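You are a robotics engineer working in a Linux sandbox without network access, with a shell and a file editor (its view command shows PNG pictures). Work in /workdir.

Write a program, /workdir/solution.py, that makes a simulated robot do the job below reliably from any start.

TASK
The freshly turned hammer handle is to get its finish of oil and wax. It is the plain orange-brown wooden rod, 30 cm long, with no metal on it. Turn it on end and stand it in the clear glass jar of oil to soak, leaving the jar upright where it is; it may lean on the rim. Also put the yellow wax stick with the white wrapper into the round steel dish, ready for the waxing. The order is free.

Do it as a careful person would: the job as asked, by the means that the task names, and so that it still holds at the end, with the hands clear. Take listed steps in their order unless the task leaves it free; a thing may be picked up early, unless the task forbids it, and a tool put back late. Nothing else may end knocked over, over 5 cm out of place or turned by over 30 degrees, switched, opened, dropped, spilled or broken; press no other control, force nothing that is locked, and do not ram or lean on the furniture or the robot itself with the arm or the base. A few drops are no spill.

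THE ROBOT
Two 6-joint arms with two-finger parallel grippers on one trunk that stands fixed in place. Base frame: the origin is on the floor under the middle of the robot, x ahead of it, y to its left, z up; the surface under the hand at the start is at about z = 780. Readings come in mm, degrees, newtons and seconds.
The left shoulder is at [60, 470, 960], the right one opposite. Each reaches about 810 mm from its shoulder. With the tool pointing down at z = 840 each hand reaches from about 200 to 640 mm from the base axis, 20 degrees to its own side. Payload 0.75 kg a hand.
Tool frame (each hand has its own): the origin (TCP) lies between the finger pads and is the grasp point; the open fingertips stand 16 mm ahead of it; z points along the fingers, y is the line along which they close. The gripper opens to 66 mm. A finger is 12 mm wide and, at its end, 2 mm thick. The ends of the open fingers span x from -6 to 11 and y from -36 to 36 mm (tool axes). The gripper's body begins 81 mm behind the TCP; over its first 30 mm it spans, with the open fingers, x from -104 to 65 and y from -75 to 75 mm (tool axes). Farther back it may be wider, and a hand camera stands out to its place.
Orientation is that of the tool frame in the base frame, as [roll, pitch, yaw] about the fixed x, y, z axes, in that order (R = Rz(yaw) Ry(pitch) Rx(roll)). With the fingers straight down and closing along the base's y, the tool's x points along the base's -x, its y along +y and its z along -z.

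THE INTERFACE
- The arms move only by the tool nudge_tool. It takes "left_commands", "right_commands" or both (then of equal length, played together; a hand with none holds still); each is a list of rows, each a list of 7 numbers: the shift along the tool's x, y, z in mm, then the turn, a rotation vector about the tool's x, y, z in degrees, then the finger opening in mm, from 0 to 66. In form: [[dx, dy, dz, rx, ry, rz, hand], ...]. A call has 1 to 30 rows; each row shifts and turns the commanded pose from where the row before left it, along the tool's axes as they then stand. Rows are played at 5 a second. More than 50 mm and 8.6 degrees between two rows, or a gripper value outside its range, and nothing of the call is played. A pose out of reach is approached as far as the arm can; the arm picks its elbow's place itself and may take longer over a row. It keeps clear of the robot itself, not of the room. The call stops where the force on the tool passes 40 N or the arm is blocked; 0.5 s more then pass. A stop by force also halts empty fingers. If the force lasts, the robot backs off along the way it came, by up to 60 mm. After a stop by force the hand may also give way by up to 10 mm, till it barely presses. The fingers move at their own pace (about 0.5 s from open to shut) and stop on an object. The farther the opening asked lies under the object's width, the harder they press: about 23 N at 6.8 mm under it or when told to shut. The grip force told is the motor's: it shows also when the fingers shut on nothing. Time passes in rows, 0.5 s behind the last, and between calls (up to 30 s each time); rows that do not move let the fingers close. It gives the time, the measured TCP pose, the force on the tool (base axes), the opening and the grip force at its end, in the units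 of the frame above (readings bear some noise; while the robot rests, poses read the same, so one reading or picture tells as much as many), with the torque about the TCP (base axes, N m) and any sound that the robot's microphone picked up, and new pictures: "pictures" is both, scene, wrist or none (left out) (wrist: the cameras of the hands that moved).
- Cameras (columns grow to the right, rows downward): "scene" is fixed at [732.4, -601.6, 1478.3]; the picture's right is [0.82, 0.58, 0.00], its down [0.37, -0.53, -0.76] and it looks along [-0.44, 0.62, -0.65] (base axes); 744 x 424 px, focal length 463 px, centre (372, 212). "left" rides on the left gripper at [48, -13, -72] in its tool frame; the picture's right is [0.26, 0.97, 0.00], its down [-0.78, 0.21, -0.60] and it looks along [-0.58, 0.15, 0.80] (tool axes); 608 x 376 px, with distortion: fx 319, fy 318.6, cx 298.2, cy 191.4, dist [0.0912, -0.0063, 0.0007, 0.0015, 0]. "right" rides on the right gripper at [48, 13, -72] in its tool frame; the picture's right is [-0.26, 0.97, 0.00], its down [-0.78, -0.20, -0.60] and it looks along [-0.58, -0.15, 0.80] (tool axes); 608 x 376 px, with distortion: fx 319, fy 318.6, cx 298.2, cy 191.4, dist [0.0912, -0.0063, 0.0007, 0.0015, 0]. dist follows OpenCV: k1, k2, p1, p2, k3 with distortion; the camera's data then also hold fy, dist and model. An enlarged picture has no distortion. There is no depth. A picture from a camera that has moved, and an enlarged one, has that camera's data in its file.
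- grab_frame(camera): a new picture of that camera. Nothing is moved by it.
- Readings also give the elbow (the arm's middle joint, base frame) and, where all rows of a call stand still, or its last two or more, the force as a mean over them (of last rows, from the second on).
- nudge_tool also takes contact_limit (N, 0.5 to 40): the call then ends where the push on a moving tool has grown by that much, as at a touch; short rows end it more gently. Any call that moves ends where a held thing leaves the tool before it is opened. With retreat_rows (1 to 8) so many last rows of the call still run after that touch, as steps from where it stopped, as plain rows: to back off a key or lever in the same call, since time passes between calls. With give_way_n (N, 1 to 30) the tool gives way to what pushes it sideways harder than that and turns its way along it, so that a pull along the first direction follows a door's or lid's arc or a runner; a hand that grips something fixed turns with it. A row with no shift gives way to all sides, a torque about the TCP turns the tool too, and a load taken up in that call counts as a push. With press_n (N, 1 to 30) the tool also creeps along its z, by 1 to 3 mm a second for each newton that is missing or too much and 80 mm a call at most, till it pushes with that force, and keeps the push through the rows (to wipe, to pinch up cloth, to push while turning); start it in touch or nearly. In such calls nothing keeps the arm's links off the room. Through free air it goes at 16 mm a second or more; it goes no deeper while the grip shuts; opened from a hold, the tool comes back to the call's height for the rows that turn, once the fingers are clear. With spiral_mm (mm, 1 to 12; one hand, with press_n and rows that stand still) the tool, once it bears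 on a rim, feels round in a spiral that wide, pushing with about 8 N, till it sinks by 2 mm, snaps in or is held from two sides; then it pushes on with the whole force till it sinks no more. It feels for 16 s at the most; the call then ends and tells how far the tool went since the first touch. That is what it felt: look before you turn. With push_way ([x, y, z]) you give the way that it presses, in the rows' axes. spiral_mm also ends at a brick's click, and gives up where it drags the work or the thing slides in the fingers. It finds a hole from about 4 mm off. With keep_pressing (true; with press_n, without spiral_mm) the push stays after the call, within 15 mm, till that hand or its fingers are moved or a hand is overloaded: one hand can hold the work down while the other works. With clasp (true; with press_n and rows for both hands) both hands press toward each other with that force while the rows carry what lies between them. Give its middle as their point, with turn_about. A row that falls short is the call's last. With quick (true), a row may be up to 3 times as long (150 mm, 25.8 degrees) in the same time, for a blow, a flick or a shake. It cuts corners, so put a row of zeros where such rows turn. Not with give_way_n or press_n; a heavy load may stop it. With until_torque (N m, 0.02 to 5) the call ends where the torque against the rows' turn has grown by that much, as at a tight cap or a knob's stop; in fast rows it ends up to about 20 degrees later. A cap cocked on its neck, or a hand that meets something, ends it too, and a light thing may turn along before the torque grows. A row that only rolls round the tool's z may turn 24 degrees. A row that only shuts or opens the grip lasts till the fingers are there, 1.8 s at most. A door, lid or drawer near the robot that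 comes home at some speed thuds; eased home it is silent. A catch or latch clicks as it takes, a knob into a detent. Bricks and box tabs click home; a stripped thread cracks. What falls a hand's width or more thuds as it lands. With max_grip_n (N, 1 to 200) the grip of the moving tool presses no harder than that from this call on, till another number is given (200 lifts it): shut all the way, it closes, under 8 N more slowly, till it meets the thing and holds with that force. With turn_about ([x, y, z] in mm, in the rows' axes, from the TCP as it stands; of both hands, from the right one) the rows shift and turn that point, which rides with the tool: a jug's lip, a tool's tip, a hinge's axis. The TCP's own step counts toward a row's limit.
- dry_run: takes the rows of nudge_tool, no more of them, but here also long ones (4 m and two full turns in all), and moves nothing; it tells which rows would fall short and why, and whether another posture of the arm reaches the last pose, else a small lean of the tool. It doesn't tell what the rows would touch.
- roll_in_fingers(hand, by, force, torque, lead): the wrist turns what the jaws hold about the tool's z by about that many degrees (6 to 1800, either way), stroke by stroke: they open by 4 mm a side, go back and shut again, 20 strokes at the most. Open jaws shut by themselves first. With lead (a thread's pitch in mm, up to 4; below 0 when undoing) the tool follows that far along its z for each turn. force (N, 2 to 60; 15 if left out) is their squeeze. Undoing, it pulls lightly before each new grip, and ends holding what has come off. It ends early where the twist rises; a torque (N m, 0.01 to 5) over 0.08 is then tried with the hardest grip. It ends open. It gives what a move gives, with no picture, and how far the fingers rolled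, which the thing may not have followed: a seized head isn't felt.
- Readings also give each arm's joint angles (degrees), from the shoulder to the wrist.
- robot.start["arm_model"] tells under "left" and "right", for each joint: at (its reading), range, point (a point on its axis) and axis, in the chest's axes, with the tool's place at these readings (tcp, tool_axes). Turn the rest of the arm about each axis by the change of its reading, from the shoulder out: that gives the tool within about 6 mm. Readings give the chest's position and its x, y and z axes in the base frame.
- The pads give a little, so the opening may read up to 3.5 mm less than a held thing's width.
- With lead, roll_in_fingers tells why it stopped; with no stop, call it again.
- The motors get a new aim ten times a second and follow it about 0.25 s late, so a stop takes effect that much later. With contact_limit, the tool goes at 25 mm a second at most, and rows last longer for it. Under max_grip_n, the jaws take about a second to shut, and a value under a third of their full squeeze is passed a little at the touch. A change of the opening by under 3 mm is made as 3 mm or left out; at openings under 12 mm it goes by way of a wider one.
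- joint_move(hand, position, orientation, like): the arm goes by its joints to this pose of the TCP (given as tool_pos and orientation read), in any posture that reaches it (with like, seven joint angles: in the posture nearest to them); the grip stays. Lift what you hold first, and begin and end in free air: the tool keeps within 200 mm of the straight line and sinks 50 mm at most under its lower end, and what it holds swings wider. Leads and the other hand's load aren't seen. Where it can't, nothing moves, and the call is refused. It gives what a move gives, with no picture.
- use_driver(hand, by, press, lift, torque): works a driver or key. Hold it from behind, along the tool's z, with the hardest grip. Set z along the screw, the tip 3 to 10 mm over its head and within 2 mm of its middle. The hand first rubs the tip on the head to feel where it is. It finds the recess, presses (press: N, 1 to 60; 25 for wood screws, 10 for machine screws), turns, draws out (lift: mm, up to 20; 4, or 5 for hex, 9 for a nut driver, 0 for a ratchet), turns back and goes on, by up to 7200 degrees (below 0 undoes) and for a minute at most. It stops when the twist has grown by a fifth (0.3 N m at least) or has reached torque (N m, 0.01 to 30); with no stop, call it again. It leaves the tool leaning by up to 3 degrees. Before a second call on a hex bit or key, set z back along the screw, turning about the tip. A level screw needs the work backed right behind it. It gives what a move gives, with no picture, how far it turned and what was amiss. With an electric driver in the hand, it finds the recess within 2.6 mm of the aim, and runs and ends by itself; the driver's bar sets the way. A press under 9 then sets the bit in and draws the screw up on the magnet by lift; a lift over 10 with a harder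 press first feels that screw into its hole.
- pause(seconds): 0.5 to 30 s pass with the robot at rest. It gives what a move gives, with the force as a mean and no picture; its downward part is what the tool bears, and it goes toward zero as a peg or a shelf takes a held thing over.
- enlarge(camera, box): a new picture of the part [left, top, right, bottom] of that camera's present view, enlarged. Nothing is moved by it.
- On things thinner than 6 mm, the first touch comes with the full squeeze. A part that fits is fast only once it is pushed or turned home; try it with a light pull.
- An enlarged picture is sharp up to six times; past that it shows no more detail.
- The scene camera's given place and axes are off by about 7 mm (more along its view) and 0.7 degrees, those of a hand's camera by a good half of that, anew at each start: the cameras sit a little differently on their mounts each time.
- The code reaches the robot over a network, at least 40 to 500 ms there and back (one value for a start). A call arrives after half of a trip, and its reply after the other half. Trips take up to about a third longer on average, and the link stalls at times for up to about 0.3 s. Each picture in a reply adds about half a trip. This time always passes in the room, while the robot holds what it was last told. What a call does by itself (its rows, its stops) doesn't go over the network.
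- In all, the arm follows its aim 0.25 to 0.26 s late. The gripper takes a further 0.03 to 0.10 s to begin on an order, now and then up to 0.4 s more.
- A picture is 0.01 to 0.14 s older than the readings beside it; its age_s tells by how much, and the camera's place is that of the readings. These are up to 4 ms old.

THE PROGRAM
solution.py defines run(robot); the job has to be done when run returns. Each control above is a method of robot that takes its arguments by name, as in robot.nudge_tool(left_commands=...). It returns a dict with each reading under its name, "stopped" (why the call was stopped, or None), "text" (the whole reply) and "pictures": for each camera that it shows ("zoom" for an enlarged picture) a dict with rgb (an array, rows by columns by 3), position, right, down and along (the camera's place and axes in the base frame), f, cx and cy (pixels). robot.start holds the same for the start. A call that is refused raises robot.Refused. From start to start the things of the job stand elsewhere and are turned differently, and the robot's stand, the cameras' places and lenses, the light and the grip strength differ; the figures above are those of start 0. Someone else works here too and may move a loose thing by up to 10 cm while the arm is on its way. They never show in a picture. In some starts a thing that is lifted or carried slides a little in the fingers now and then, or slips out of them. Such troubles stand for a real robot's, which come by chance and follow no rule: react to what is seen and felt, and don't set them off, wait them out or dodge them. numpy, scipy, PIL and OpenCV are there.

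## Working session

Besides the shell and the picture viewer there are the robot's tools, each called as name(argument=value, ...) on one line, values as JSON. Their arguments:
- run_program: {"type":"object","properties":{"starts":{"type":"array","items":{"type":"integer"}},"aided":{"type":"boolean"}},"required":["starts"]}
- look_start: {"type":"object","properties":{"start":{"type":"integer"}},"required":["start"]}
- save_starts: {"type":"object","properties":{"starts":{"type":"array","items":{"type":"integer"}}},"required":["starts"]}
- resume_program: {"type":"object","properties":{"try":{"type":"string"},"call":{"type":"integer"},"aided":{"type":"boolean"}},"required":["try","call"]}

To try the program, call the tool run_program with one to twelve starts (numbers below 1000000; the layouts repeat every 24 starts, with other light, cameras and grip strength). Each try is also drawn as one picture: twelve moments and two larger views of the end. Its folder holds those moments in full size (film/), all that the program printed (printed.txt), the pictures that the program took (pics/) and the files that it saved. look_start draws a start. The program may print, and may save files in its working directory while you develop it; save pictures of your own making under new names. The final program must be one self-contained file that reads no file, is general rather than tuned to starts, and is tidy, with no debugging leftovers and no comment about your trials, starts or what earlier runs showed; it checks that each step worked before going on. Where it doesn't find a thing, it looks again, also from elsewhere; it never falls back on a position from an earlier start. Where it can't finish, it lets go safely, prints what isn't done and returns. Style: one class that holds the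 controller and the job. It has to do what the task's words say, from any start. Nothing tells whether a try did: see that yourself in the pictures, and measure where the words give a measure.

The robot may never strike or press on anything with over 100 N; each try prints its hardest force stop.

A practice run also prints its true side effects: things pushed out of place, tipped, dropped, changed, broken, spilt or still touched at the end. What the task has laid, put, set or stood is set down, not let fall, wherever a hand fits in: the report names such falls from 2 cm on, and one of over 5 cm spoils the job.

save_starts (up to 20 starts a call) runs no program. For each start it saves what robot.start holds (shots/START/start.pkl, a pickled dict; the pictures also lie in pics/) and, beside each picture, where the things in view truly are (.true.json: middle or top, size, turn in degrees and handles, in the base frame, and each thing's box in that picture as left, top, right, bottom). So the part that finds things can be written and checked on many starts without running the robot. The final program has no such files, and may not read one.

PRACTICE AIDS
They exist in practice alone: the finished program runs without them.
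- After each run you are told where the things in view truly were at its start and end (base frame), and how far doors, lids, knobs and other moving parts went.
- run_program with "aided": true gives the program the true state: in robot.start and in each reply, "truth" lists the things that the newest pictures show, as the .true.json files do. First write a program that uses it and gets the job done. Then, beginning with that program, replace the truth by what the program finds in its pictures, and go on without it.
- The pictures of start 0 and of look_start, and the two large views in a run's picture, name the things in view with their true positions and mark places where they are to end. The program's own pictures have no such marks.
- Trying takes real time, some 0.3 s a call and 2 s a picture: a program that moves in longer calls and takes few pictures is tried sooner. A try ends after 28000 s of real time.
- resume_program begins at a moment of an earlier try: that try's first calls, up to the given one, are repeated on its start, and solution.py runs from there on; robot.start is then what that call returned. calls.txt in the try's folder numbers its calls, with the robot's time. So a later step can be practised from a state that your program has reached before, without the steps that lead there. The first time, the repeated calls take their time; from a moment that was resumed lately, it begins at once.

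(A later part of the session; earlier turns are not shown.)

```bash
cd /workdir/runs/037_start339 && ls | head -80 && cut -c1-260 log.txt | head -220
```

```text
calls.txt
d00_0.jpg
d01_0.jpg
d02_0.jpg
d03_0.jpg
d03_1.jpg
d04_0.jpg
d05_0.jpg
d05_1.jpg
d06_0.jpg
d07_0.jpg
d08_0.jpg
d08_1.jpg
d08_2.jpg
d08_3.jpg
d09_0.jpg
d10_0.jpg
d11_0.jpg
d11_1.jpg
d11_2.jpg
d12_0.jpg
d12_1.jpg
d13_0.jpg
d13_1.jpg
d13_2.jpg
d13_3.jpg
d13_4.jpg
d13_5.jpg
d14_0.jpg
d14_1.jpg
d14_2.jpg
d14_3.jpg
d14_4.jpg
d14_5.jpg
d15_0.jpg
d15_1.jpg
d15_2.jpg
d15_3.jpg
d15_4.jpg
d15_5.jpg
d16_0.jpg
d16_1.jpg
d16_2.jpg
d16_3.jpg
d16_4.jpg
d16_5.jpg
d17_0.jpg
d17_1.jpg
d17_2.jpg
d18_0.jpg
d18_1.jpg
d19_0.jpg
d19_1.jpg
d19_2.jpg
d19_3.jpg
d19_4.jpg
d19_5.jpg
d20_0.jpg
d20_1.jpg
d20_2.jpg
d20_3.jpg
d20_4.jpg
d20_5.jpg
d21_0.jpg
d21_1.jpg
d21_2.jpg
d21_3.jpg
d21_4.jpg
d21_5.jpg
d22_0.jpg
d22_1.jpg
d22_2.jpg
d23_0.jpg
d23_1.jpg
d24_0.jpg
d24_1.jpg
d24_2.jpg
d24_3.jpg
d24_4.jpg
d24_5.jpg
[0] #1 calibrate('left',) -> None: l:f 0.72/0.51 l:f 0.80/0.57 l:f 0.80/0.57 l:f 0.80/0.57 l:f 0.78/0.58 l:f 0.72/0.68 l:f 0.68/0.70
[1] #2 calibrate('right',) -> None: r:f 0.91/0.54 r:f 0.91/0.54 r:f 0.91/0.55 r:f 0.91/0.56 r:f 0.71/0.62 r:f 0.68/0.67 r:f 0.65/0.68
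[2] #4 find('dish', None) -> None: s:d 0.88/1.00
      at [336.8 101.4 780. ] [100.   0.   0.] False
[3] #6 find('wax', None) -> None: s:w 0.91/1.00 s:w 0.25/1.00 s:w 0.18/1.00 s:w 0.17/1.00 s:w 0.20/1.00
      at [593.4 -63.6 791. ] [64.7 76.3  0. ] False
[4] #7 find('jar', None) -> None: s:j 0.83/0.81
      at [584.9  70.1 780. ] [100.   0.   0.] False
[5] #9 find('handle', None) -> None: s:h 0.95/1.00 s:h 0.66/1.00 s:h 0.25/1.00 s:h 0.29/1.00
      at [ 402.6 -184.5  796.3] [ -3. 100.   0.] False
[6] #10 look({}, ['left'], True) -> True: l:d 0.95/1.00 l:d 0.27/0.70 l:d 0.18/1.00 l:w 0.42/0.69 l:j 0.81/1.00 l:j 0.42/1.00 l:j 0.47/1.00 l:h 1.00/0.59
      bias l [  9.3 -15.    3.9] [-0.1 -0.4 -5.2] r [0. 0. 0.] [0. 0. 0.]
[7] #11 look({}, ['right'], True) -> True: r:d 0.90/0.46 r:d 0.21/0.40 r:d 0.13/0.56 r:w 0.93/1.00 r:j 0.50/0.54 r:j 0.52/0.56 r:j 0.54/0.53 r:h 0.98/0.95
      bias l [  9.3 -15.    3.9] [-0.1 -0.4 -5.2] r [ 11.5 -11.7  -0. ] [ 2.1 -0.8 -1.4]
GRASP wax right at -26 tilt 20 lean -12 x-1.0 flip 0 4.1s
   #12 swing l [ 22.5 -30.2 111.3   0.   99.4  -7.7] -> [ 0.5 -1.  -0.3 -0.1  0.3  0.3] at [ 246.6  380.2 1104.6] gap 66.0 t 17.6
   #13 fingers r 44 -> 44.1 0.1
   #14 swing r [41.4 36.9 62.7 -8.  56.7 -5.9] -> [ 0.1 -1.6  0.2  0.2  0.8  0.1] at [537.3 -99.8 947.2] gap 44.1 t 21.1
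[8] #18 refresh() -> False: s:d 0.91/1.00 s:w 0.87/1.00 s:w 0.09/1.00 s:j 0.81/0.80 s:h 0.97/0.77 s:h 0.77/0.78
   #19 push r [ -0.9  -1.8 -67.6] [-4.   4.2  0. ] got [ -0.5  -2.1 -66.3] [-3.5  3.8  0.2] F [-11.1  -8.6   0.5] gap 44.1 z 880.9
[9] #20 look({'wax': 17.5}, ['right'], True) -> True: r:w 0.89/1.00 r:d 0.00/0.00 r:d 0.00/0.00 r:d 0.00/0.00 r:j 0.36/0.52 r:j 0.40/0.33 r:j 0.33/0.34 r:h 0.00/0.00
      bias l [  9.3 -15.    3.9] [-0.1 -0.4 -5.2] r [ 11.5 -10.8  -4.8] [ 1.5 -0.  -3.2]
   #21 push r [ 27.6  19.6 -35.6] [ 0.4 -0.3 -2. ] got [ 25.8  19.4 -38.4] [ 0.1 -0.2 -1.5] F [-23.  -19.2  -0.3] gap 44.1 z 837.7
[10] #22 look({'wax': 17.5}, ['right'], True) -> True: r:w 0.90/0.93 r:d 0.00/0.00 r:j 0.19/0.17 r:h 0.00/0.00
      bias l [  9.3 -15.    3.9] [-0.1 -0.4 -5.2] r [ 11.3 -10.5  -3. ] [ 1.4  0.3 -3.2]
   #23 push r [ 11.8   0.2 -33.3] [ 1.8 -1.5 -0.1] got [ 12.4   1.  -31.2] [ 1.7 -1.7 -0.7] F [-7.6 -5.7  4. ] gap 44.1 z 808.3
   #24 fingers r 0 -> 25.5 20.5
   #25 push r [-10.1   6.8  51.8] [-0.1  0.1  0.5] got [-12.6   1.8  18.7] [-2.   2.3  0.1] F [-2.1 -2.  -9.3] gap 25.2 z 826.9
   #26 push r [ 2.5  5.  33.1] [ 1.9 -2.2  0.4] got [ 3.8  6.5 35.8] [ 2.2 -2.4  0.5] F [18.6 15.6 -4.1] gap 25.2 z 862.7
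PUT
[11] #29 refresh() -> False: s:d 0.90/1.00 s:j 0.80/0.80 s:h 0.98/0.72 s:h 0.73/0.72
   #29 fingers l 66.0 -> 66.0 0.1
   #30 swing l [ 95.8  11.7 109.8 -39.6  68.3 109. ] -> [-0.2 -2.1  0.8  0.4  0.1 -0.2] at [151.   86.  937.8] gap 66.0 t 38.3
[12] #32 look({'dish': 18}, ['scene', 'left'], False) -> True: s:d 0.91/1.00 l:d 0.92/1.00 l:d 0.26/0.94 l:d 0.33/1.00
      bias l [  4.4 -18.4   2.4] [ 1.3 -0.4 -5.1] r [ 11.3 -10.5  -3. ] [ 1.4  0.3 -3.2]
      held [-17.3   0.   24.8] axis [-94.    0.   34.2] rel [ 248.8 -156.8   66.8] dir [64.6 76.4  1. ]
   #33 swing r [41.7 49.7 35.   1.  80.  -5.3] -> [ 0.   0.6  0.8 -0.4 -0.3  0.1] at [530.9 -68.3 929.8] gap 25.2 t 41.3
   #34 swing r [ 49.9  40.9  47.9 -10.2  76.8 -54.8] -> [-0.2  0.8 -0.1  0.2  0.2  0.2] at [479.  -51.8 952.4] gap 25.2 t 42.8
   #35 swing r [  66.7   49.3   39.6   -4.4   67.1 -168.9] -> [-0.2  1.2 -0.4 -0.1  0.4  0.2] at [342.  106.9 919.9] gap 25.2 t 45.1
[13] #38 look({'wax': 60, 'dish': 18}, ['scene', 'left', 'right'], False) -> True: s:w 0.65/0.35 s:d 0.89/0.83 l:w 0.98/0.79 l:d 0.91/0.90 r:w 0.93/0.54 r:d 0.50/0.20 r:d 0.22/0.19 r:d 0.11/0.31
      bias l [  3.4 -18.6   2.7] [ 1.1 -0.5 -5.1] r [-33.9   0.7  32.6] [-5.5 -2.5 -2.6]
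      held [-17.5   0.   24.4] axis [-95.    0.   31.3] rel [-42.    7.9 146. ] dir [-37.4 -68.5 -62.5]
      berth [-47.  -56.  -68.2] cost [  2.9 294.4]
   #39 push r [45.9 -9.4  3. ] [ 6.9  2.5 -6.2] got [42.5 -8.3  2.4] [ 6.7  2.1 -6. ] F [11.3 21.2 -0.8] gap 25.2 z 957.9
   #40 push r [ 2.8 -0.8  0. ] [ 0.  0. -0.] got [ 2.  -1.1  0.4] [ 0.1  0.1 -0.3] F [ 6.3 12.8 -2.2] gap 25.2 z 958.3
[14] #43 look({'wax': 60, 'dish': 18}, ['scene', 'left', 'right'], False) -> True: s:w 0.74/1.00 s:d 0.90/0.81 l:w 0.69/0.89 l:d 0.91/0.98 r:w 0.92/0.55 r:d 0.04/0.09
      bias l [  2.7 -15.3   6.8] [ 1.8  0.1 -4.8] r [-39.1 -10.7  13.8] [-12.4   0.8  -3.1]
      held [-17.5   0.   24.5] axis [-95.    0.   31.3] rel [ -1.4 -10.  127.9] dir [-40.8 -56.1 -72. ]
      berth [-49.1 -49.1 -71.9] cost [ 5.3 18.3]
   #44 push r [4.7 8.3 0.3] [ 4.3  5.1 -2.1] got [ 5.9  7.5 23.7] [ 5.7  4.2 -2.1] F [-14.5 -22.9  -3. ] gap 25.2 z 963.2
   #45 push r [-2.3 -1.1  0. ] [-0.  0.  0.] got [ 0.4  0.5 -3.4] [ 0.1 -0.  -0.1] F [ 8.5 14.1  5.3] gap 25.2 z 959.8
   #46 push r [-2.7 -1.8  0. ] [-0.  0.  0.] got [ -2.1  -2.  -13.2] [-1.   0.6 -0.1] F [16.1 24.4  2.9] gap 25.2 z 946.6
[15] #49 look({'wax': 60, 'dish': 18}, ['scene', 'left', 'right'], False) -> True: s:w 0.75/1.00 s:d 0.86/0.78 l:w 0.67/0.75 l:d 0.91/1.00 r:w 0.96/0.54 r:d 0.14/0.15
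      bias l [  3.9 -23.7   6.6] [ 0.1  0.  -6.5] r [-35.4  -7.7   8.3] [-22.4   3.5   2.3]
      held [-17.6   0.   24.8] axis [-95.1   0.   31. ] rel [  6.4  -0.2 128.7] dir [-49.5 -44.2 -74.9]
      berth [-60.2 -34.7 -71.9] cost [2.5 3.8]
   #50 push r [-2.4 -1.4 -1. ] [ 3.5  5.6 -5.1] got [ -5.1  -2.4 -10.4] [ 2.8  5.8 -5.3] F [13.4 22.4 -1.3] gap 25.2 z 930.7
   #51 push r [3.  1.8 0. ] [ 0. -0.  0.] got [2.2 1.2 6.9] [ 0.5 -0.3  0. ] F [ -7.8 -11.8  -7.1] gap 25.2 z 937.6
[16] #54 look({'wax': 60, 'dish': 18}, ['scene', 'left', 'right'], False) -> True: s:w 0.75/1.00 s:d 0.85/0.68 l:w 0.82/0.65 l:d 0.91/0.98 r:w 0.92/0.55 r:d 0.43/0.18
      bias l [  4.8 -27.3   7. ] [-0.7  0.2 -6.9] r [-32.2  -1.8   8. ] [-38.    4.4   3.8]
      held [-17.7   0.   25.3] axis [-95.3   0.   30.4] rel [  6.9   0.6 125. ] dir [-56.8 -40.3 -71.7]
      berth [-77.1 -20.7 -60.2] cost [3.9 1.1]
   #55 push r [ 8.2 -4.1 -4.4] [ 9.3 14.1 -7.4] got [  8.2  -3.2 -10.9] [ 8.6 14.  -8.2] F [19.7 27.5 -0.3] gap 25.2 z 926.4
SETBACK RuntimeError('the wax would not line up with the dish')
   #56 push r [-11.3  -2.7  41.2] [ 3.9 -8.  15.6] got [-7.7 -1.6 25.8] [ 2.7 -4.4 10.6] F [-3.2 -1.5 -8.4] gap 25.2 z 952.2
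   #57 push r [-3.6 -1.1 15.4] [ 1.4 -3.6  5. ] got [0.7 1.  6.5] [ 0.3 -0.7  0.5] F [-4.5 -5.6 -8.7] gap 25.2 z 958.7
PUT
[17] #60 refresh() -> False: s:d 0.79/0.85 s:j 0.82/0.80 s:h 0.98/1.00 s:h 0.69/1.00
   #60 fingers l 66.0 -> 66.0 0.1
   #61 swing l [103.4   9.2 108.1 -37.6  75.4 110.2] -> [-0.2 -0.1  0.8 -0.  -0.5 -0.3] at [100.9  79.9 953.6] gap 66.0 t 79.4
[18] #63 look({'dish': 18}, ['scene', 'left'], False) -> True: s:d 0.81/0.87 l:d 0.93/1.00 l:d 0.41/1.00 l:d 0.27/0.71
      bias l [  3.1 -28.1   4.1] [-0.4 -0.1 -6.5] r [-32.2  -1.8   8. ] [-38.    4.4   3.8]
      held [-17.7   0.   25.3] axis [-95.3   0.   30.4] rel [  4.2   3.1 149.7] dir [-66.6 -31.3 -67.7]
   #64 swing r [  56.3   43.6   59.    20.2   41.8 -144.1] -> [-0.1  1.1 -0.4 -0.2  0.7  0. ] at [356.3 102.1 913.6] gap 25.2 t 81.8
[19] #67 look({'wax': 60, 'dish': 18}, ['scene', 'left', 'right'], False) -> True: s:w 0.85/0.92 s:d 0.84/0.62 l:w 0.87/0.68 l:d 0.92/0.89 r:w 0.87/0.55 r:d 0.11/0.27 r:d 0.09/0.21 r:d 0.07/0.17
      bias l [  1.6 -24.4   2.7] [ 0.3 -0.5 -5.8] r [5.8 1.5 2.2] [-37.8  -1.    9.3]
      held [-17.4   0.   24.8] axis [-94.6   0.   32.5] rel [ 44.2   3.7 100.1] dir [-88.    4.7 -47.2]
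      berth [-85.7   0.  -51.5] cost [1.4 1.4]
   #68 push r [-34.3  -3.    2.5] [ 0.1 -2.8  3.2] got [-33.7  -2.1   4. ] [ 0.4 -2.9  3. ] F [14.  21.6 -2.2] gap 25.2 z 911.8
[20] #71 look({'wax': 60, 'dish': 18}, ['scene', 'left', 'right'], False) -> True: s:w 0.94/0.51 s:d 0.82/0.66 l:w 0.81/0.66 l:d 0.93/0.87 r:w 0.80/0.55 r:d 0.53/0.24
      bias l [  4.7 -21.3   2.5] [ 0.3 -0.2 -4.5] r [4.7 2.3 1. ] [-43.9  -1.8  12.1]
      held [-17.3   0.   24.4] axis [-94.5   0.   32.7] rel [ 10.1  -0.4 102.8] dir [-86.6   1.3 -50. ]
      berth [-85.4   7.5 -51.5] cost [2.6 2.5]
   #72 push r [  0.5  -3.2 -37.4] [ 5.1 -1.2 -1.1] got [ -0.7  -4.1 -31.3] [ 5.4 -1.7 -0.8] F [11.3 15.7 -4.6] gap 24.9 z 879.3
[21] #75 look({'wax': 24, 'dish': 18}, ['scene', 'left', 'right'], False) -> True: s:w 0.68/0.52 s:d 0.84/0.58 l:w 0.81/0.75 l:d 0.91/0.86 r:w 0.86/0.55 r:d 0.47/0.31
      bias l [  6.1 -22.   -1.3] [-0.3 -0.7 -4.2] r [2.4 6.2 2.4] [-55.2  -1.1  15.7]
      held [-17.5   0.   24.7] axis [-94.7   0.   32. ] rel [ 7.5 -2.  72.5] dir [-84.9   7.5 -52.3]
SETBACK RuntimeError('this way into the dish is too tight')
   #76 push r [ 2.3 -3.9 68.6] [10.  -0.4  6.2] got [ 1.2  0.  41.9] [5.9 0.4 3.8] F [ 5.8  9.  -5. ] gap 24.9 z 922.6
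   #77 push r [ 1.1 -3.9 26.7] [ 4.2 -0.8  2.4] got [-0.2  0.   4.7] [0.5 0.2 0.1] F [-1.1  0.7 -8.1] gap 24.9 z 927.3
   #78 push r [ 1.3 -3.9 22. ] [ 3.8 -1.   2.3] got [0.5 0.6 5.7] [ 0.1 -0.1  0. ] F [-0.9 -0.6 -8.5] gap 24.9 z 933.0
   #79 push r [ 0.8 -4.5 16.3] [ 3.6 -0.9  2.3] got [-0.6  1.1  4.3] [ 0.3 -0.3  0.6] F [-0.1  1.5 -7.9] gap 24.9 z 937.3
PUT
[22] #82 refresh() -> False: s:d 0.90/0.71 s:j 0.84/0.81 s:h 0.97/1.00 s:h 0.70/1.00
   #82 fingers l 66.0 -> 66.0 0.0
   #83 swing l [105.7  -3.1 121.8 -39.2  69.2 106.5] -> [-0.1 -0.2 -0.5  0.4  0.4  0.1] at [ 98.4 127.3 959.6] gap 66.0 t 103.5
[23] #85 look({'dish': 18}, ['scene', 'left'], False) -> True: s:d 0.88/0.71 l:d 0.96/1.00 l:d 0.32/0.83 l:d 0.30/1.00
      bias l [  1.9 -22.   -2.6] [-0.3 -1.2 -4. ] r [2.4 6.2 2.4] [-55.2  -1.1  15.7]
      held [-17.5   0.   24.7] axis [-94.7   0.   32. ] rel [  8.5   4.2 131.6] dir [-85.6   7.2 -51.1]
   #86 swing r [  60.9   31.9   75.6   15.3   29.  -135.7] -> [-0.1  0.7  0.9  0.6 -0.3 -0.6] at [347.4  99.2 940.2] gap 24.9 t 106.8
   #87 swing r [ 71.3  31.8  75.5 -38.1  40.4 -61. ] -> [-0.2 -0.9  0.9  0.1 -0.2  0.1] at [334.   85.1 957.5] gap 24.9 t 108.7
   #88 swing r [ 73.7  36.4  79.3 -65.4  41.1 -27.6] -> [-0.  -1.5 -0.5  0.8  0.1 -0.5] at [347.9  88.  941.5] gap 24.9 t 110.1
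[24] #91 look({'wax': 60, 'dish': 18}, ['scene', 'left', 'right'], False) -> True: s:w 0.69/0.69 s:d 0.87/0.78 l:w 0.85/0.61 l:d 0.97/1.00 r:w 0.62/0.57 r:d 0.20/0.45 r:d 0.09/0.29 r:d 0.16/0.22
      bias l [  1.8 -19.3  -0.5] [ 0.3 -0.9 -4. ] r [20.   6.  12.4] [-62.3   2.7  14.4]
      held [-17.6   0.   24.6] axis [-94.6   0.   32.4] rel [ 22.2  -7.4 142.5] dir [-40.8  68.9 -59.9]
      berth [-33.8  72.4 -60.2] cost [  0.3 306.4]
   #92 push r [-21.5  -0.4   0.3] [ 2.  -4.2 -2.1] got [-21.4   0.2  -1.2] [ 1.7 -4.4 -2. ] F [2.3 5.8 4.1] gap 24.9 z 950.3
[25] #95 look({'wax': 60, 'dish': 18}, ['scene', 'left', 'right'], False) -> True: s:w 0.71/0.55 s:d 0.88/0.81 l:w 0.67/0.72 l:d 0.97/1.00 r:w 0.69/0.56 r:d 0.01/0.17
      bias l [ -0.8 -24.8   4.3] [-0.9 -0.1 -3.6] r [19.   6.6 17.8] [-64.6   2.7  14.9]
      held [-18.8  -0.   28.2] axis [-95.3   0.   30.2] rel [  1.   -6.3 142.6] dir [-34.6  73.1 -58.8]
      berth [-33.8  72.4 -60.2] cost [  0.1 318.5]
   #96 push r [  1.   -0.3 -73.6] [-0.  -2.2  1.1] got [  0.2  -2.4 -71.8] [ 0.3 -2.5  1.2] F [1.  4.2 3.7] gap 24.9 z 883.9
[26] #99 look({'wax': 24, 'dish': 18}, ['scene', 'left', 'right'], False) -> True: s:w 0.61/0.44 s:d 0.87/0.79 l:w 0.92/0.84 l:d 0.61/0.75 r:w 0.64/0.55 r:d 0.41/0.34
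      bias l [ -0.9 -29.5   3.3] [-1.2 -0.4 -5.6] r [23.9  9.  16. ] [-80.4   2.6  21.4]
      held [-17.7   0.   24.7] axis [-95.2   0.   30.6] rel [ 2.4 -7.5 73.1] dir [-33.2  74.  -58.6]
      berth [-13.9  78.7 -60.2] cost [ 0.3 18.3]
   #100 push r [-8.1 -1.4  1.8] [  2.7 -12.7  -4.6] got [-5.4 -4.2 -1.1] [ 1.5 -9.  -3.5] F [ -2.7 -16.9   8. ] gap 24.9 z 881.0
   #101 push r [-2.7  2.8 -0.2] [ 1.1 -3.7 -1.1] got [0.  0.1 0.3] [ 0.1 -0.1 -0.1] F [ -2.4 -15.5   8.4] gap 24.9 z 881.3
   #102 push r [-2.7  2.7 -0.1] [ 1.  -3.6 -1. ] got [0.  0.1 0. ] [ 0.1  0.1 -0. ] F [ -1.6 -14.2   7.7] gap 24.9 z 881.3
   #103 push r [-2.7  2.6 -0.1] [ 1.  -3.6 -1. ] got [0.  0.2 0.1] [ 0.  -0.1 -0.1] F [ -0.6 -12.8   6.8] gap 24.9 z 881.4
   #104 push r [-2.7  2.4 -0. ] [ 0.9 -3.6 -0.9] got [0.  0.1 0. ] [0. 0. 0.] F [ -1.  -12.6   6.7] gap 24.9 z 881.4
   #105 push r [-2.7  2.3 -0. ] [ 0.9 -3.6 -0.9] got [ 0.1  0.2 -0.2] [0. 0. 0.] F [ -1.7 -12.2   7.1] gap 24.9 z 881.2
   #106 push r [-2.8  2.1 -0. ] [ 0.9 -3.6 -0.9] got [-0.1  0.1  0. ] [0. 0. 0.] F [ -0.4 -10.2   7.2] gap 24.9 z 881.2
[27] #109 look({'wax': 24, 'dish': 18}, ['scene', 'left', 'right'], False) -> True: s:w 0.92/0.50 s:d 0.87/0.50 l:w 0.81/0.88 l:d 0.76/0.75 r:w 0.67/0.55 r:d 0.31/0.34
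      bias l [  0.5 -28.5  -0.6] [-1.  -1.1 -5.9] r [27.5 10.1 19.4] [-80.3   1.8  21.5]
      held [-16.7  -0.   26.1] axis [-95.    0.   31.3] rel [ 5.3 -9.9 74.2] dir [-19.5  77.5 -60.1]
      berth [-14.4  81.6 -55.9] cost [0.4 2.1]
SET DOWN
   #110 push r [ -0.  -0. -20.] [0. 0. 0.] got [0.  0.2 0. ] [0. 0. 0.] F [-0.1 -9.6  6. ] gap 24.9 z 884.6
   #111 push r [ -0.  -0. -20.] [0. 0. 0.] got [0.  0.1 0. ] [ 0.  -0.1  0. ] F [-1.3 -9.7  6.5] gap 24.9 z 884.6
   #112 push r [ -0.  -0. -20.] [0. 0. 0.] got [0. 0. 0.] [0. 0. 0.] F [-1.6 -9.5  6.5] gap 24.9 z 884.6
   #113 push r [ 0.  0. 16.] [0. 0. 0.] got [0.3 1.2 0. ] [-0.8  0.3  0.3] F [-4.3 -6.2 -1.6] gap 24.9 z 884.6
SETBACK RuntimeError('the wax caught on something on its way down')
   #114 push r [-3.9 -2.5 66.6] [ 0.1 -0.5 -0.6] got [27.6  4.5 47.1] [-2.3 -0.4 -0.3] F [-1.7 -1.4 -9.4] gap 24.9 z 931.7
   #115 push r [-31.5  -7.   19.5] [ 2.5 -0.1 -0.3] got [-15.7  -0.8  37.6] [ 2.8 -0.  -1.5] F [ 4.9 20.1 -7.2] gap 24.9 z 969.3
PUT
[28] #118 refresh() -> False: s:d 0.88/0.81 s:j 0.82/0.81 s:h 0.97/1.00 s:h 0.71/1.00
   #118 fingers l 66.0 -> 66.0 0.0
   #119 swing l [ 82.6 -31.7 135.2 -20.8  59.1  48.5] -> [ 0.2 -0.8 -0.2  0.   0.3 -0. ] at [ 152.1  204.8 1000.4] gap 66.0 t 144.2
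[29] #121 look({'dish': 18}, ['scene', 'left'], False) -> True: s:d 0.88/0.81 l:d 0.94/1.00 l:d 0.17/1.00 l:d 0.15/0.98
      bias l [ -2.1 -24.1   1. ] [-1.9 -1.3 -5.9] r [27.5 10.1 19.4] [-80.3   1.8  21.5]
      held [-16.7  -0.   26.1] axis [-95.    0.   31.3] rel [ 18.1  -3.7 159.4] dir [-17.3  77.7 -60.5]
   #122 swing r [ 83.3  47.5  76.5 -88.3  67.8   4.9] -> [-0.1 -1.9  0.9  0.5 -0.5 -0.3] at [337.6  82.9 935.2] gap 24.9 t 146.3
[30] #125 look({'wax': 60, 'dish': 18}, ['scene', 'left', 'right'], False) -> True: s:w 1.00/0.62 s:d 0.87/0.77 l:w 0.84/0.84 l:d 0.94/0.92 r:w 0.79/0.55 r:d 0.56/0.38 r:d 0.26/0.38 r:d 0.12/0.23
      bias l [ -1.9 -25.4   2.4] [-1.8 -1.1 -6.9] r [28.5  2.5 23. ] [-85.1   1.1  23.7]
      held [-17.5   0.   24.8] axis [-94.7   0.   32.1] rel [ -0.4 -15.  130.2] dir [ -1.1  84.8 -53. ]
      berth [  0.   82.9 -55.9] cost [ 3.3 10.4]
   #126 push r [ -1.6   6.7 -62.7] [-2.  -5.   2.5] got [ -0.4   4.  -39.2] [-0.8 -3.2  1.3] F [ -0.9 -11.    5. ] gap 24.9 z 899.6
   #127 push r [ -0.1   1.4 -24.4] [-0. -0.  0.] got [ 0.   0.1 -0.2] [ 0.1 -0.1  0. ] F [ -1.2 -16.7   7.9] gap 24.9 z 899.4
   #128 push r [ -0.1   1.2 -24.3] [-0. -0.  0.] got [-0.1  0.1  0.1] [0. 0. 0.] F [ -0.6 -14.7   6.9] gap 24.9 z 899.5
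   #129 push r [ -0.    1.1 -24.4] [-0. -0.  0.] got [0.  0.1 0. ] [0. 0. 0.] F [ -1.1 -14.9   5.9] gap 24.9 z 899.5
   #130 push r [ -0.    1.  -24.4] [-0. -0.  0.] got [0.  0.1 0. ] [0. 0. 0.] F [ -0.4 -13.8   5.5] gap 24.9 z 899.5
   #131 push r [ -0.    0.9 -24.4] [-0. -0.  0.] got [0.  0.1 0. ] [0. 0. 0.] F [ -1.5 -12.3   6.5] gap 24.9 z 899.5
   #132 push r [ -0.    0.8 -24.4] [-0. -0.  0.] got [-0.3  0.1  0. ] [0. 0. 0.] F [ -0.4 -12.5   6.6] gap 24.9 z 899.5
SETBACK RuntimeError('the right hand stays 24 mm short of its goal')
   #133 push r [-0.2  3.  65.7] [-0.2 -1.3  1.2] got [ 1.   2.4 40.1] [-2.6 -1.5  1.2] F [-0.3  8.1 -9.6] gap 24.9 z 939.6
   #134 push r [-1.2  0.6 25.6] [2.4 0.3 0. ] got [-0.2  0.9 23.7] [ 2.   0.3 -0.1] F [ 0.3  1.2 -9.1] gap 24.9 z 963.3
SPOT False 2011.3
   #135 push r [ -0.  -0. -20.] [0. 0. 0.] got [0.4 0.7 1.5] [ 2.3  0.  -0. ] F [-0.1  8.1  1.2] gap 24.9 z 964.8
   #136 push r [ -0.  -0. -20.] [0. 0. 0.] got [ -0.4  -0.3 -13.3] [0.6 0.  0.1] F [1.9 4.7 4.1] gap 24.9 z 951.5
   #137 push r [ -0.  -0. -20.] [0. 0. 0.] got [ -0.4  -0.6 -22.3] [-0.4  0.  -0.1] F [ 0.  -6.2  3.8] gap 24.9 z 929.2
   #138 push r [ -0.  -0. -20.] [0. 0. 0.] got [ -0.2  -1.4 -22.3] [-0.4  0.   0. ] F [ -1.  -18.3   6. ] gap 24.9 z 906.9
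   #139 push r [ -0.  -0. -20.] [0. 0. 0.] got [-0.1  0.3 -6.9] [ 0.8 -0.  -0.2] F [ -1.4 -19.1   9. ] gap 24.9 z 900.0
   #140 push r [ 0.  0. 16.] [0. 0. 0.] got [-0.2 -0.1  0. ] [-0.1  0.1 -0. ] F [ 2.4 12.6 -6.6] gap 24.9 z 900.0
   #141 fingers r 44 -> 43.8 0.1
   #142 push r [ 0.  0. 70.] [0. 0. 0.] got [ 0.6  1.1 58.8] [-2.5  0.   0.5] F [-0.5  0.7 -8.1] gap 43.8 z 959.0
   #143 swing l [ 17.1 -28.3 109.7   1.6 100.  -14.5] -> [ 0.4 -2.4  0.9 -0.3 -0.3  0. ] at [ 242.6  381.7 1103.7] gap 66.0 t 177.0
   #144 swing r [ 82.2 -12.5 136.9 -58.4 119.5  31.2] -> [ 0.2 -1.2 -0.3  0.  -0.5 -0.5] at [ 250.4 -380.3 1101.4] gap 43.8 t 179.0
[31] #146 find('dish', None) -> None: s:d 0.81/1.00
      at [338.1 100.5 780. ] [100.   0.   0.] False
[32] #151 find('wax', None) -> None: s:w 0.60/1.00 s:w 0.22/1.00 s:w 0.30/0.55 s:w 0.17/0.72 s:w 0.20/1.00 s:w 0.08/1.00 s:w 0.21/1.00 s:w 0.11/1.00 s:w 0.59/1.00 s:w 0.76/1.00 s:w 0.92/1.00
      at [343.4  98.3 822. ] [-66.5  57.9 -47.2] True
[33] #152 find('jar', None) -> None: s:j 0.83/0.81
      at [585.1  70.1 780. ] [100.   0.   0.] False
[34] #154 find('handle', None) -> None: s:h 0.97/1.00 s:h 0.72/1.00 s:h 0.28/1.00 s:h 0.25/1.00
      at [ 402.6 -182.7  796.3] [-3.4 99.9  0. ] False
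GRASP handle right at -15 tilt -10 lean 0 x1.0 flip 0 0.5s
   #155 swing l [ 22.5 -30.2 111.3   0.   99.4  -7.7] -> [-0.1 -1.2 -0.1  0.1  0.1 -0.3] at [ 247.   381.2 1104.3] gap 66.0 t 186.8
   #156 fingers r 58 -> 57.9 0.0
   #157 swing r [ 46.6  23.4  85.6  -8.5  71.2 139. ] -> [ 0.2 -1.8  0.7 -0.1  0.4 -0.3] at [ 403.1 -170.6  927.3] gap 57.9 t 191.1
[35] #160 refresh() -> False: s:d 0.83/1.00 s:j 0.83/0.80 s:h 0.97/0.90 s:h 0.72/0.91
   #161 push r [ -0.9  -1.1 -51.2] [-4.1  4.  -0.3] got [ -1.   -0.3 -50.9] [-3.7  3.9 -0.9] F [-10.2 -11.5   2. ] gap 57.9 z 876.4
[36] #162 look({'handle': 17.5}, ['right'], True) -> True: r:h 0.97/0.57 r:d 0.00/0.00 r:d 0.00/0.00 r:d 0.00/0.00 r:j 0.00/0.00 r:j 0.00/0.00 r:j 0.00/0.00
      bias l [  9.3 -15.    3.9] [-0.1 -0.4 -5.2] r [ 15.  -12.3   0.8] [ 1.4 -1.3 -3.2]
   #163 push r [ -2.7 -24.9 -41.2] [ 0.2  0.6 -1.5] got [  0.3 -20.8 -37.2] [ 0.6  0.1 -1. ] F [2.  3.6 6.2] gap 57.9 z 840.0
   #164 push r [-3.  -4.1  0. ] [-0.  0. -0.] got [-4.9 -5.2 -6.5] [-0.6  0.6 -0.1] F [7.1 7.7 1.9] gap 57.9 z 833.5
[37] #165 look({'handle': 17.5}, ['right'], True) -> True: r:h 1.00/0.64 r:d 0.00/0.00 r:j 0.00/0.00
      bias l [  9.3 -15.    3.9] [-0.1 -0.4 -5.2] r [ 13.3 -13.1   0.5] [ 1.3 -1.2 -3.4]
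   #166 push r [  3.7   1.  -32.2] [ 0. -0. -0.] got [  4.7   0.9 -24.9] [ 0.7 -0.5 -0.1] F [3.  3.6 5.1] gap 57.9 z 808.3
   #167 push r [-1.   0.1 -7.3] [-0.  0. -0.] got [ 0.1 -0.1 -7.8] [-0.  -0.1  0. ] F [3.1 3.3 5.4] gap 57.9 z 800.5
   #168 fingers r 0 -> 24.0 21.2
   #169 push r [-1.4  0.1 55.8] [-0.7  0.5 -0.5] got [-7.9 -6.  35.2] [-2.5  2.5 -0.6] F [-0.9 -1.2 -8.6] gap 24.0 z 835.4
   #170 push r [ 6.5  6.1 20.6] [ 1.8 -2.   0.1] got [ 6.4  6.5 19.2] [ 1.4 -1.9 -0.1] F [ -1.7  -0.4 -10.5] gap 24.0 z 854.6
PUT
[38] #172 refresh() -> False: s:d 0.83/1.00 s:j 0.83/0.80
   #172 fingers l 66.0 -> 66.0 0.1
   #173 swing l [ 40.8   1.8 114.1  -6.   27.8   3.9] -> [-0.2 -2.1 -0.2  0.3  0.4 -0.4] at [422.2 165.3 987.7] gap 66.0 t 208.8
[39] #175 look({'jar': 18}, ['scene', 'left'], False) -> True: s:j 0.82/0.80 l:j 0.66/1.00 l:j 0.48/0.71 l:j 0.42/0.52
      bias l [  5.9 -15.   -3.9] [-0.7  1.6 -3.8] r [ 13.3 -13.1   0.5] [ 1.3 -1.2 -3.4]
      held [15.6 -0.   1.4] axis [ 98.7   0.  -16.2] rel [-181.4 -251.    72.1] dir [-2.9 99.9 -1.5]
   refused joint_move it found no way there; nothing moved
   #175 swing r [ 46.5  26.1  74.4   6.6 -13.8  -0.2] -> [ -2.1   1.5  16.9 -14.9  80.1 139.9] at [ 404.  -195.9  856.6] gap 24.0 t 208.8
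   #177 follow r [ 46.5  26.1  74.4   6.6 -13.8  -0.2] -> [-0.2  0.6  0.5 -0.3  0.9  0.3] at [ 547.2    6.5 1146.6] gap 24.0 True
   #178 swing r [ 47.6  46.2  56.5   3.2 -21.6   0.1] -> [-0.2 -1.5  1.  -0.4  0.9  0.6] at [ 579.4   62.2 1098.2] gap 24.0 t 221.6
[40] #180 look({'handle': 60, 'jar': 18}, ['scene', 'left'], False) -> True: s:h 0.90/0.76 s:j 0.87/0.73 l:h 0.92/0.50 l:j 0.67/1.00
      bias l [  1.1 -15.4  -3.8] [-1.7 -0.6 -3.3] r [ 5.9 -5.7  0.6] [ 1.6 -1.2 -1.9]
      held [22.1  0.   0.2] axis [ 98.   0. -20.] rel [-10.7   2.4 295.7] dir [ -4.5  -0.  -99.9]
      berth [  -0.   -0. -100.] cost [423.8   1.6]
   #181 push r [ 9.7 -2.4  0. ] [ 0.  -2.6 -0. ] got [ 7.7 -0.8  1. ] [ 0.2 -2.8  0.2] F [-20.2 -19.   -1.5] gap 24.0 z 1099.3
   #182 push r [ 1.5 -2.1  0. ] [-0.  0. -0.] got [ 1.4 -1.3  0.4] [ 0.1 -0.2 -0. ] F [-8.8 -9.5  0.6] gap 24.0 z 1099.7
[41] #184 look({'handle': 60, 'jar': 18}, ['scene', 'left'], False) -> True: s:h 0.95/0.79 s:j 0.91/0.74 l:h 0.93/0.52 l:j 0.66/1.00
      bias l [ -0.6 -14.7  -5.7] [-2.  -1.3 -3.1] r [ 6.4 -6.2  0.6] [ 1.6 -1.2 -1.7]
      held [23.3 -0.  -0.9] axis [ 98.    0.  -19.9] rel [ -0.8  -1.3 295.3] dir [   0.6    0.7 -100. ]
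      berth [  -0.   -0. -100.] cost [410.4   1.9]
   #185 push r [ -0.    0.1 -50.3] [-0.  0. -0.] got [  0.   -0.8 -43. ] [ 0.7 -0.4  0.1] F [4.1 4.4 5.1] gap 24.0 z 1056.7
[42] #187 look({'handle': 24, 'jar': 18}, ['scene', 'left'], False) -> True: s:h 0.93/0.76 s:j 0.85/0.67 l:h 0.88/0.57 l:j 0.73/0.94
      bias l [ -0.1 -13.9  -3.4] [-1.7 -1.7 -3.5] r [ 4.3 -4.1  0.6] [ 1.6 -1.2 -2. ]
      held [20.2  0.   1.7] axis [ 97.9  -0.  -20.6] rel [ -1.3   1.5 256. ] dir [   1.1    1.1 -100. ]
      berth [  -0.   -0. -100.] cost [315.3   1.4]
SET DOWN
```

View /workdir/runs/037_start339/film.png

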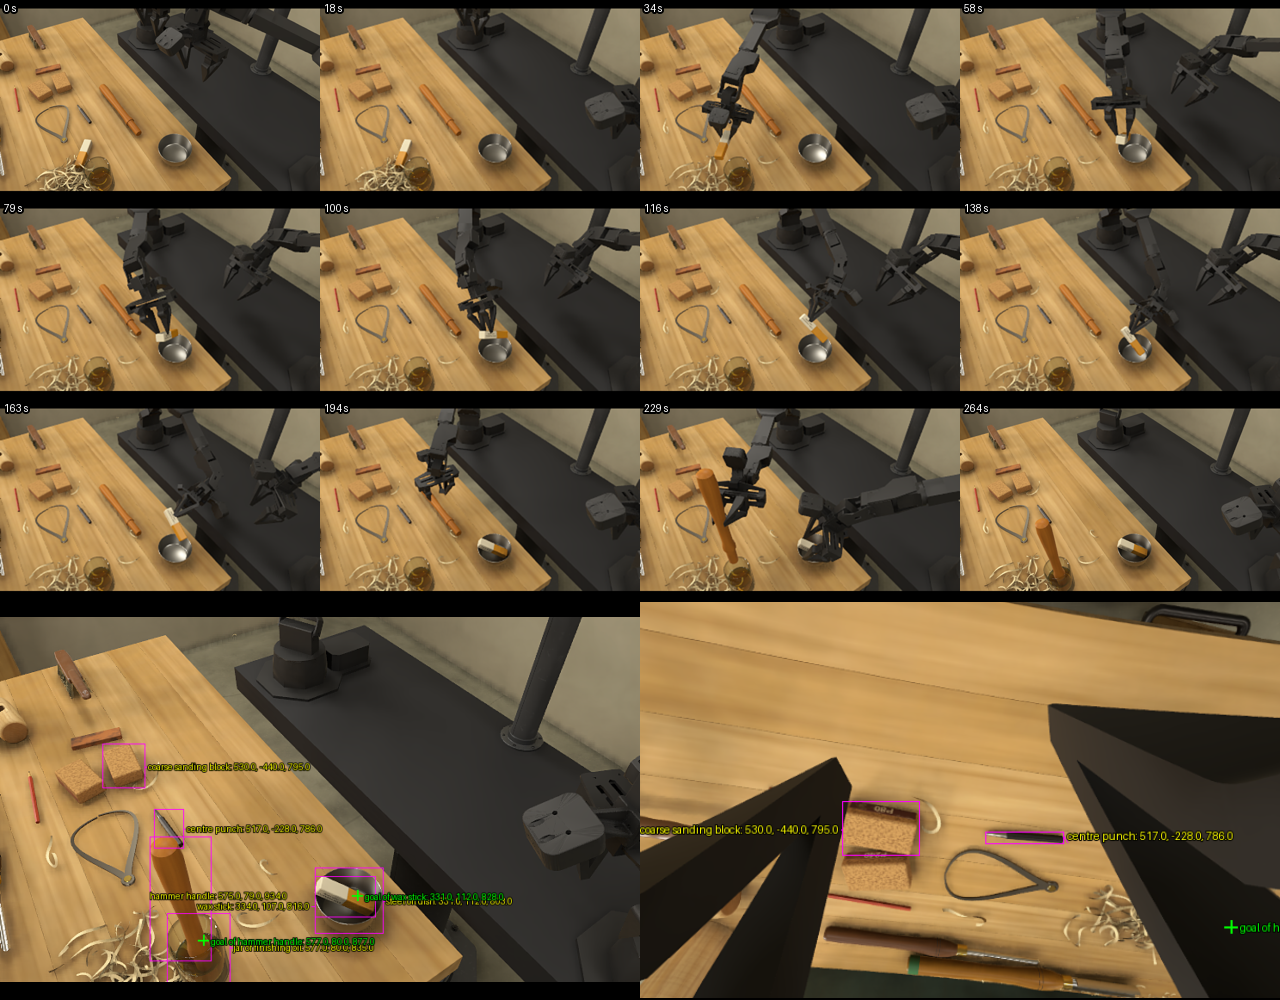

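```bash
cd /workdir/dev && cat wrap.py && cat replay.py && cat tile.py
```

```text
# ---- development wrapper
import copy, pickle, time, traceback
np.set_printoptions(precision=1, suppress=True, linewidth=200)
TRUE = {'hammer handle': 'handle', 'wax stick': 'wax', 'jar of finishing oil': 'jar', 'steel oil dish': 'dish'}
MOSAIC = False
LOG = open('log.txt', 'w')
def log(*a): print(*a, file=LOG, flush=True)
class Spy:
    def __init__(self, robot):
        self.r = robot; self.start = robot.start; self.Refused = robot.Refused; self.n = 0; self.pics = []; self.truth = {}; self.last = robot.start
    def __getattr__(self, name):
        def call(**k):
            try: r = getattr(self.r, name)(**k)
            except self.Refused as e:
                log('   refused', name, str(e)[:200]); raise
            self.n += 1
            if name == 'enlarge':
                p = dict(r['pictures']['zoom']); p['rgb'] = cv2.imencode('.png', p['rgb'])[1]; self.pics.append(p)
                for t in r.get('truth') or []:
                    if t['name'] in TRUE: self.truth[TRUE[t['name']]] = t
            else:
                self.last = r
                if r['stopped']: log(f'   #{self.n} stopped:', r['stopped'][:90])
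                if 'sound' in r: log(f'   #{self.n} sound', r['sound'])
            return r
        return call
class Debug(FinishingJob):
    records = []; fits = []; count = 0
    def refine(self, view, shape, guess, play, reach=5.0):
        fit = super().refine(view, shape, guess, play, reach); self.fits.append((shape, view.pose.copy(), fit)); return fit
    def traced(self, method, *a):
        state = copy.deepcopy({k: v for k, v in self.__dict__.items() if k not in ('robot', 'overview')})
        self.robot.pics = []; self.fits.clear(); self.robot.truth = {}
        out = None
        try:
            self.depth += 1; out = getattr(super(), method)(*a); return out
        finally:
            self.depth -= 1
            a = tuple(None if isinstance(x, SimpleNamespace) else x for x in a); self.records.append((method, a, state, list(self.robot.pics), dict(self.robot.truth))); k = len(self.records) - 1
            names = {id(s): n for n, s in SHAPES.items()}
            log(f'[{k}] #{self.robot.n} {method}{a} -> {out}:', ' '.join(f'{f.view.camera[0]}:{names.get(id(s), "f")[0]} {f.score:.2f}/{f.seen:.2f}' for s, _, f in self.fits))
            ims = {}
            for s, P, f in self.fits:
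                v = copy.copy(f.view); v.pose = P
                if id(f.view) not in ims:
                    im = v.rgb[..., ::-1].copy(); im[v.clear == 0] = im[v.clear == 0] // 2 + np.uint8([50, 0, 0]); ims[id(f.view)] = im
                for u in self.project(v, place(f.pose, self.outline(v, s, f.pose, 4.0)[0]))[0]:
                    if abs(u).max() < 5000: cv2.circle(ims[id(f.view)], (int(u[0] * 4), int(u[1] * 4)), 4, (255, 255, 0) if f.score > .45 else (0, 0, 255), -1, 16, 2)
            for j, im in enumerate(ims.values()): cv2.imwrite(f'd{k:02d}_{j}.jpg', im)
            if method == 'look':
                log('      bias', *[f'{h[0]} {a_.shift} {np.degrees(Rotation.from_matrix(a_.twist).as_rotvec())}' for h, a_ in self.arms.items()])
                if self.load:
                    n = self.load.name; v = STICKS[n].vessel; T = self.robot.truth; X = self.things[n]
                    log('      held', self.load.held[:3, 3], 'axis', self.load.held[:3, 0] * 100, 'rel', X[:3, 3] - self.things[v][:3, 3], 'dir', X[:3, 0] * 100,
                        *(['TRUE', np.array(T[n]['centre']) - [*T[v]['centre'][:2], TABLE], T[n]['tilt'], T[n]['yaw']] if n in T and v in T else []))
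    def look(self, wanted, cameras, landmarks=False): return self.traced('look', wanted, cameras, landmarks)
    def calibrate(self, *a): return self.traced('calibrate', *a)
    def refresh(self): return self.traced('refresh') if not self.inner else super().refresh()
    inner = False
    def in_vessel(self, camera, name, rival=0): return super().in_vessel(camera, name, rival) if self.depth else self.traced('in_vessel', camera, name, rival)
    depth = 0
    def find(self, name, whole=None):
        out = self.traced('find', name, whole)
        if name in self.things: log('      at', self.things[name][:3, 3], self.things[name][:3, 0] * 100, name in self.done)
    def choose_grasp(self, name):
        t = time.time(); h, g, f = super().choose_grasp(name); z = g[:3, 2]
        log(f'GRASP {name} {h} at {g[0,3]:.0f} tilt {np.degrees(np.arcsin(z[0])):.0f} lean {np.degrees(np.arctan2(z[1],-z[2])):.0f} x{np.sign(g[0,0])} flip {f} {time.time()-t:.1f}s'); return h, g, f
    def push(self, hand, shift, spin=np.zeros(3), step=15.0):
        a = self.arms[hand].reading; r = super().push(hand, shift, spin, step); d, w = offset(a, self.arms[hand].reading)
        log(f'   #{self.robot.n} push {hand[0]} {shift} {np.degrees(spin)} got {d} {np.degrees(w)} F {np.array(self.robot.last[hand+"_ft_force"])} gap {self.arms[hand].gap} z {self.tool(hand)[2,3]:.1f}'); return r
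    def swing(self, hand, joints):
        r = super().swing(hand, joints); log(f'   #{self.robot.n} swing {hand[0]} {joints} -> {self.arms[hand].joints - joints} at {self.tool(hand)[:3,3]} gap {self.arms[hand].gap} t {self.robot.last["clock"]}'); return r
    def set_fingers(self, hand, opening):
        super().set_fingers(hand, opening); log(f'   #{self.robot.n} fingers {hand[0]} {opening} -> {self.arms[hand].gap} {self.robot.last[hand+"_grasp_force"]}')
    def attempt(self, step, *a):
        def logged(*b):
            try: return step(*b)
            except Exception as e:
                log('SETBACK', repr(e)); raise
        return super().attempt(logged, *a)
    def follow(self, hand, joints):
        r = super().follow(hand, joints); log(f'   #{self.robot.n} follow {hand[0]} {joints} -> {self.arms[hand].joints - joints} at {self.tool(hand)[:3,3]} gap {self.arms[hand].gap} {r}'); return r
    def choose_spot(self, onward):
        r = super().choose_spot(onward); log('SPOT', onward, round(r[0], 1)); return r
    def nearest_berth(self):
        s, f = super().nearest_berth(); X = s[2] @ self.load.held
        log('      berth', X[:3, 0] * 100, 'cost', self.strain(self.load.hand, s, self.load.name)[0]); return s, f
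    def put(self): log('PUT'); return super().put()
    def lay_down(self, *a): log('LAY', a[0][:2, 3], a[0][:2, 0] * 100); return super().lay_down(*a)
    def set_down(self, *a): log('SET DOWN'); return super().set_down(*a)
def run(robot):
    if MOSAIC:
        H, W = robot.start['pictures']['scene']['rgb'].shape[:2]; tiles = []
        for j in range(4):
            for i in range(4):
                p = dict(robot.enlarge(camera='scene', box=[i * W // 4, j * H // 4, (i + 1) * W // 4, (j + 1) * H // 4])['pictures']['zoom']); p['rgb'] = cv2.imencode('.jpg', p['rgb'][..., ::-1], [1, 97])[1]; tiles.append(p)
        pickle.dump((dict(robot.start), tiles), open('mosaic.pkl', 'wb'))
    J = Debug(Spy(robot)); t = time.time(); c = time.process_time()
    try: J.run()
    except Exception: log(traceback.format_exc()); print(traceback.format_exc()[-700:])
    log('END', J.robot.last['clock'], 'calls', J.robot.n, 'real', round(time.time() - t), 'cpu', round(time.process_time() - c))
    pickle.dump(J.records, open('records.pkl', 'wb'))
import sys,pickle,copy,glob,time,numpy as np,cv2
from core import *
import core
from tile import tile
np.set_printoptions(precision=2,suppress=True,linewidth=200)
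class Fake:
    Refused=KeyError
    def __init__(s,pics): s.pics=list(pics)
    def enlarge(s,**k):
        p=dict(s.pics.pop(0)); p['rgb']=cv2.imdecode(p['rgb'],1); return {'pictures':{'zoom':p}}
def restore(rec,cls=FinishingJob):
    J=cls.__new__(cls); J.__dict__.update(copy.deepcopy(rec[2])); J.robot=Fake(rec[3]); J.overview=None; return J
def records(run): return pickle.load(open(f'/workdir/runs/{run}/records.pkl','rb'))
def runs(pat): return sorted(p.split('/')[-2] for p in glob.glob(f'/workdir/runs/{pat}/records.pkl'))
def overlay(J,v,shape,X,im=None,col=(255,255,0)):
    im=v.rgb[...,::-1].copy() if im is None else im
    for u in J.project(v,place(X,J.outline(v,shape,X,4.0)[0]))[0]:
        if abs(u).max()<5000: cv2.circle(im,(int(u[0]*4),int(u[1]*4)),4,col,-1,16,2)
    return im
import sys, cv2, numpy as np
def tile(ims,cols=2,scale=1.0):
    h=max(i.shape[0] for i in ims); w=max(i.shape[1] for i in ims)
    rows=(len(ims)+cols-1)//cols
    M=np.zeros((rows*h,cols*w,3),np.uint8)
    for k,i in enumerate(ims):
        M[k//cols*h:k//cols*h+i.shape[0],k%cols*w:k%cols*w+i.shape[1]]=i
    if scale!=1: M=cv2.resize(M,None,fx=scale,fy=scale,interpolation=cv2.INTER_AREA)
    return M
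if __name__=='__main__':
    cols=int(sys.argv[1]); sc=float(sys.argv[2])
    ims=[]
    for f in sys.argv[3:]:
        im=cv2.imread(f); cv2.putText(im,f.split('/')[-1][:-4],(5,20),0,0.7,(255,255,255),2); ims.append(im)
    cv2.imwrite('/workdir/dev/v.png',tile(ims,cols,sc))
```

```bash
cd /workdir && R=runs/037_start339; python3 dev/tile.py 3 0.7 $R/d13_0.jpg $R/d13_2.jpg $R/d13_4.jpg $R/d14_0.jpg $R/d14_2.jpg $R/d14_4.jpg $R/d15_0.jpg $R/d15_2.jpg $R/d15_4.jpg
```

```text
(no output)
```

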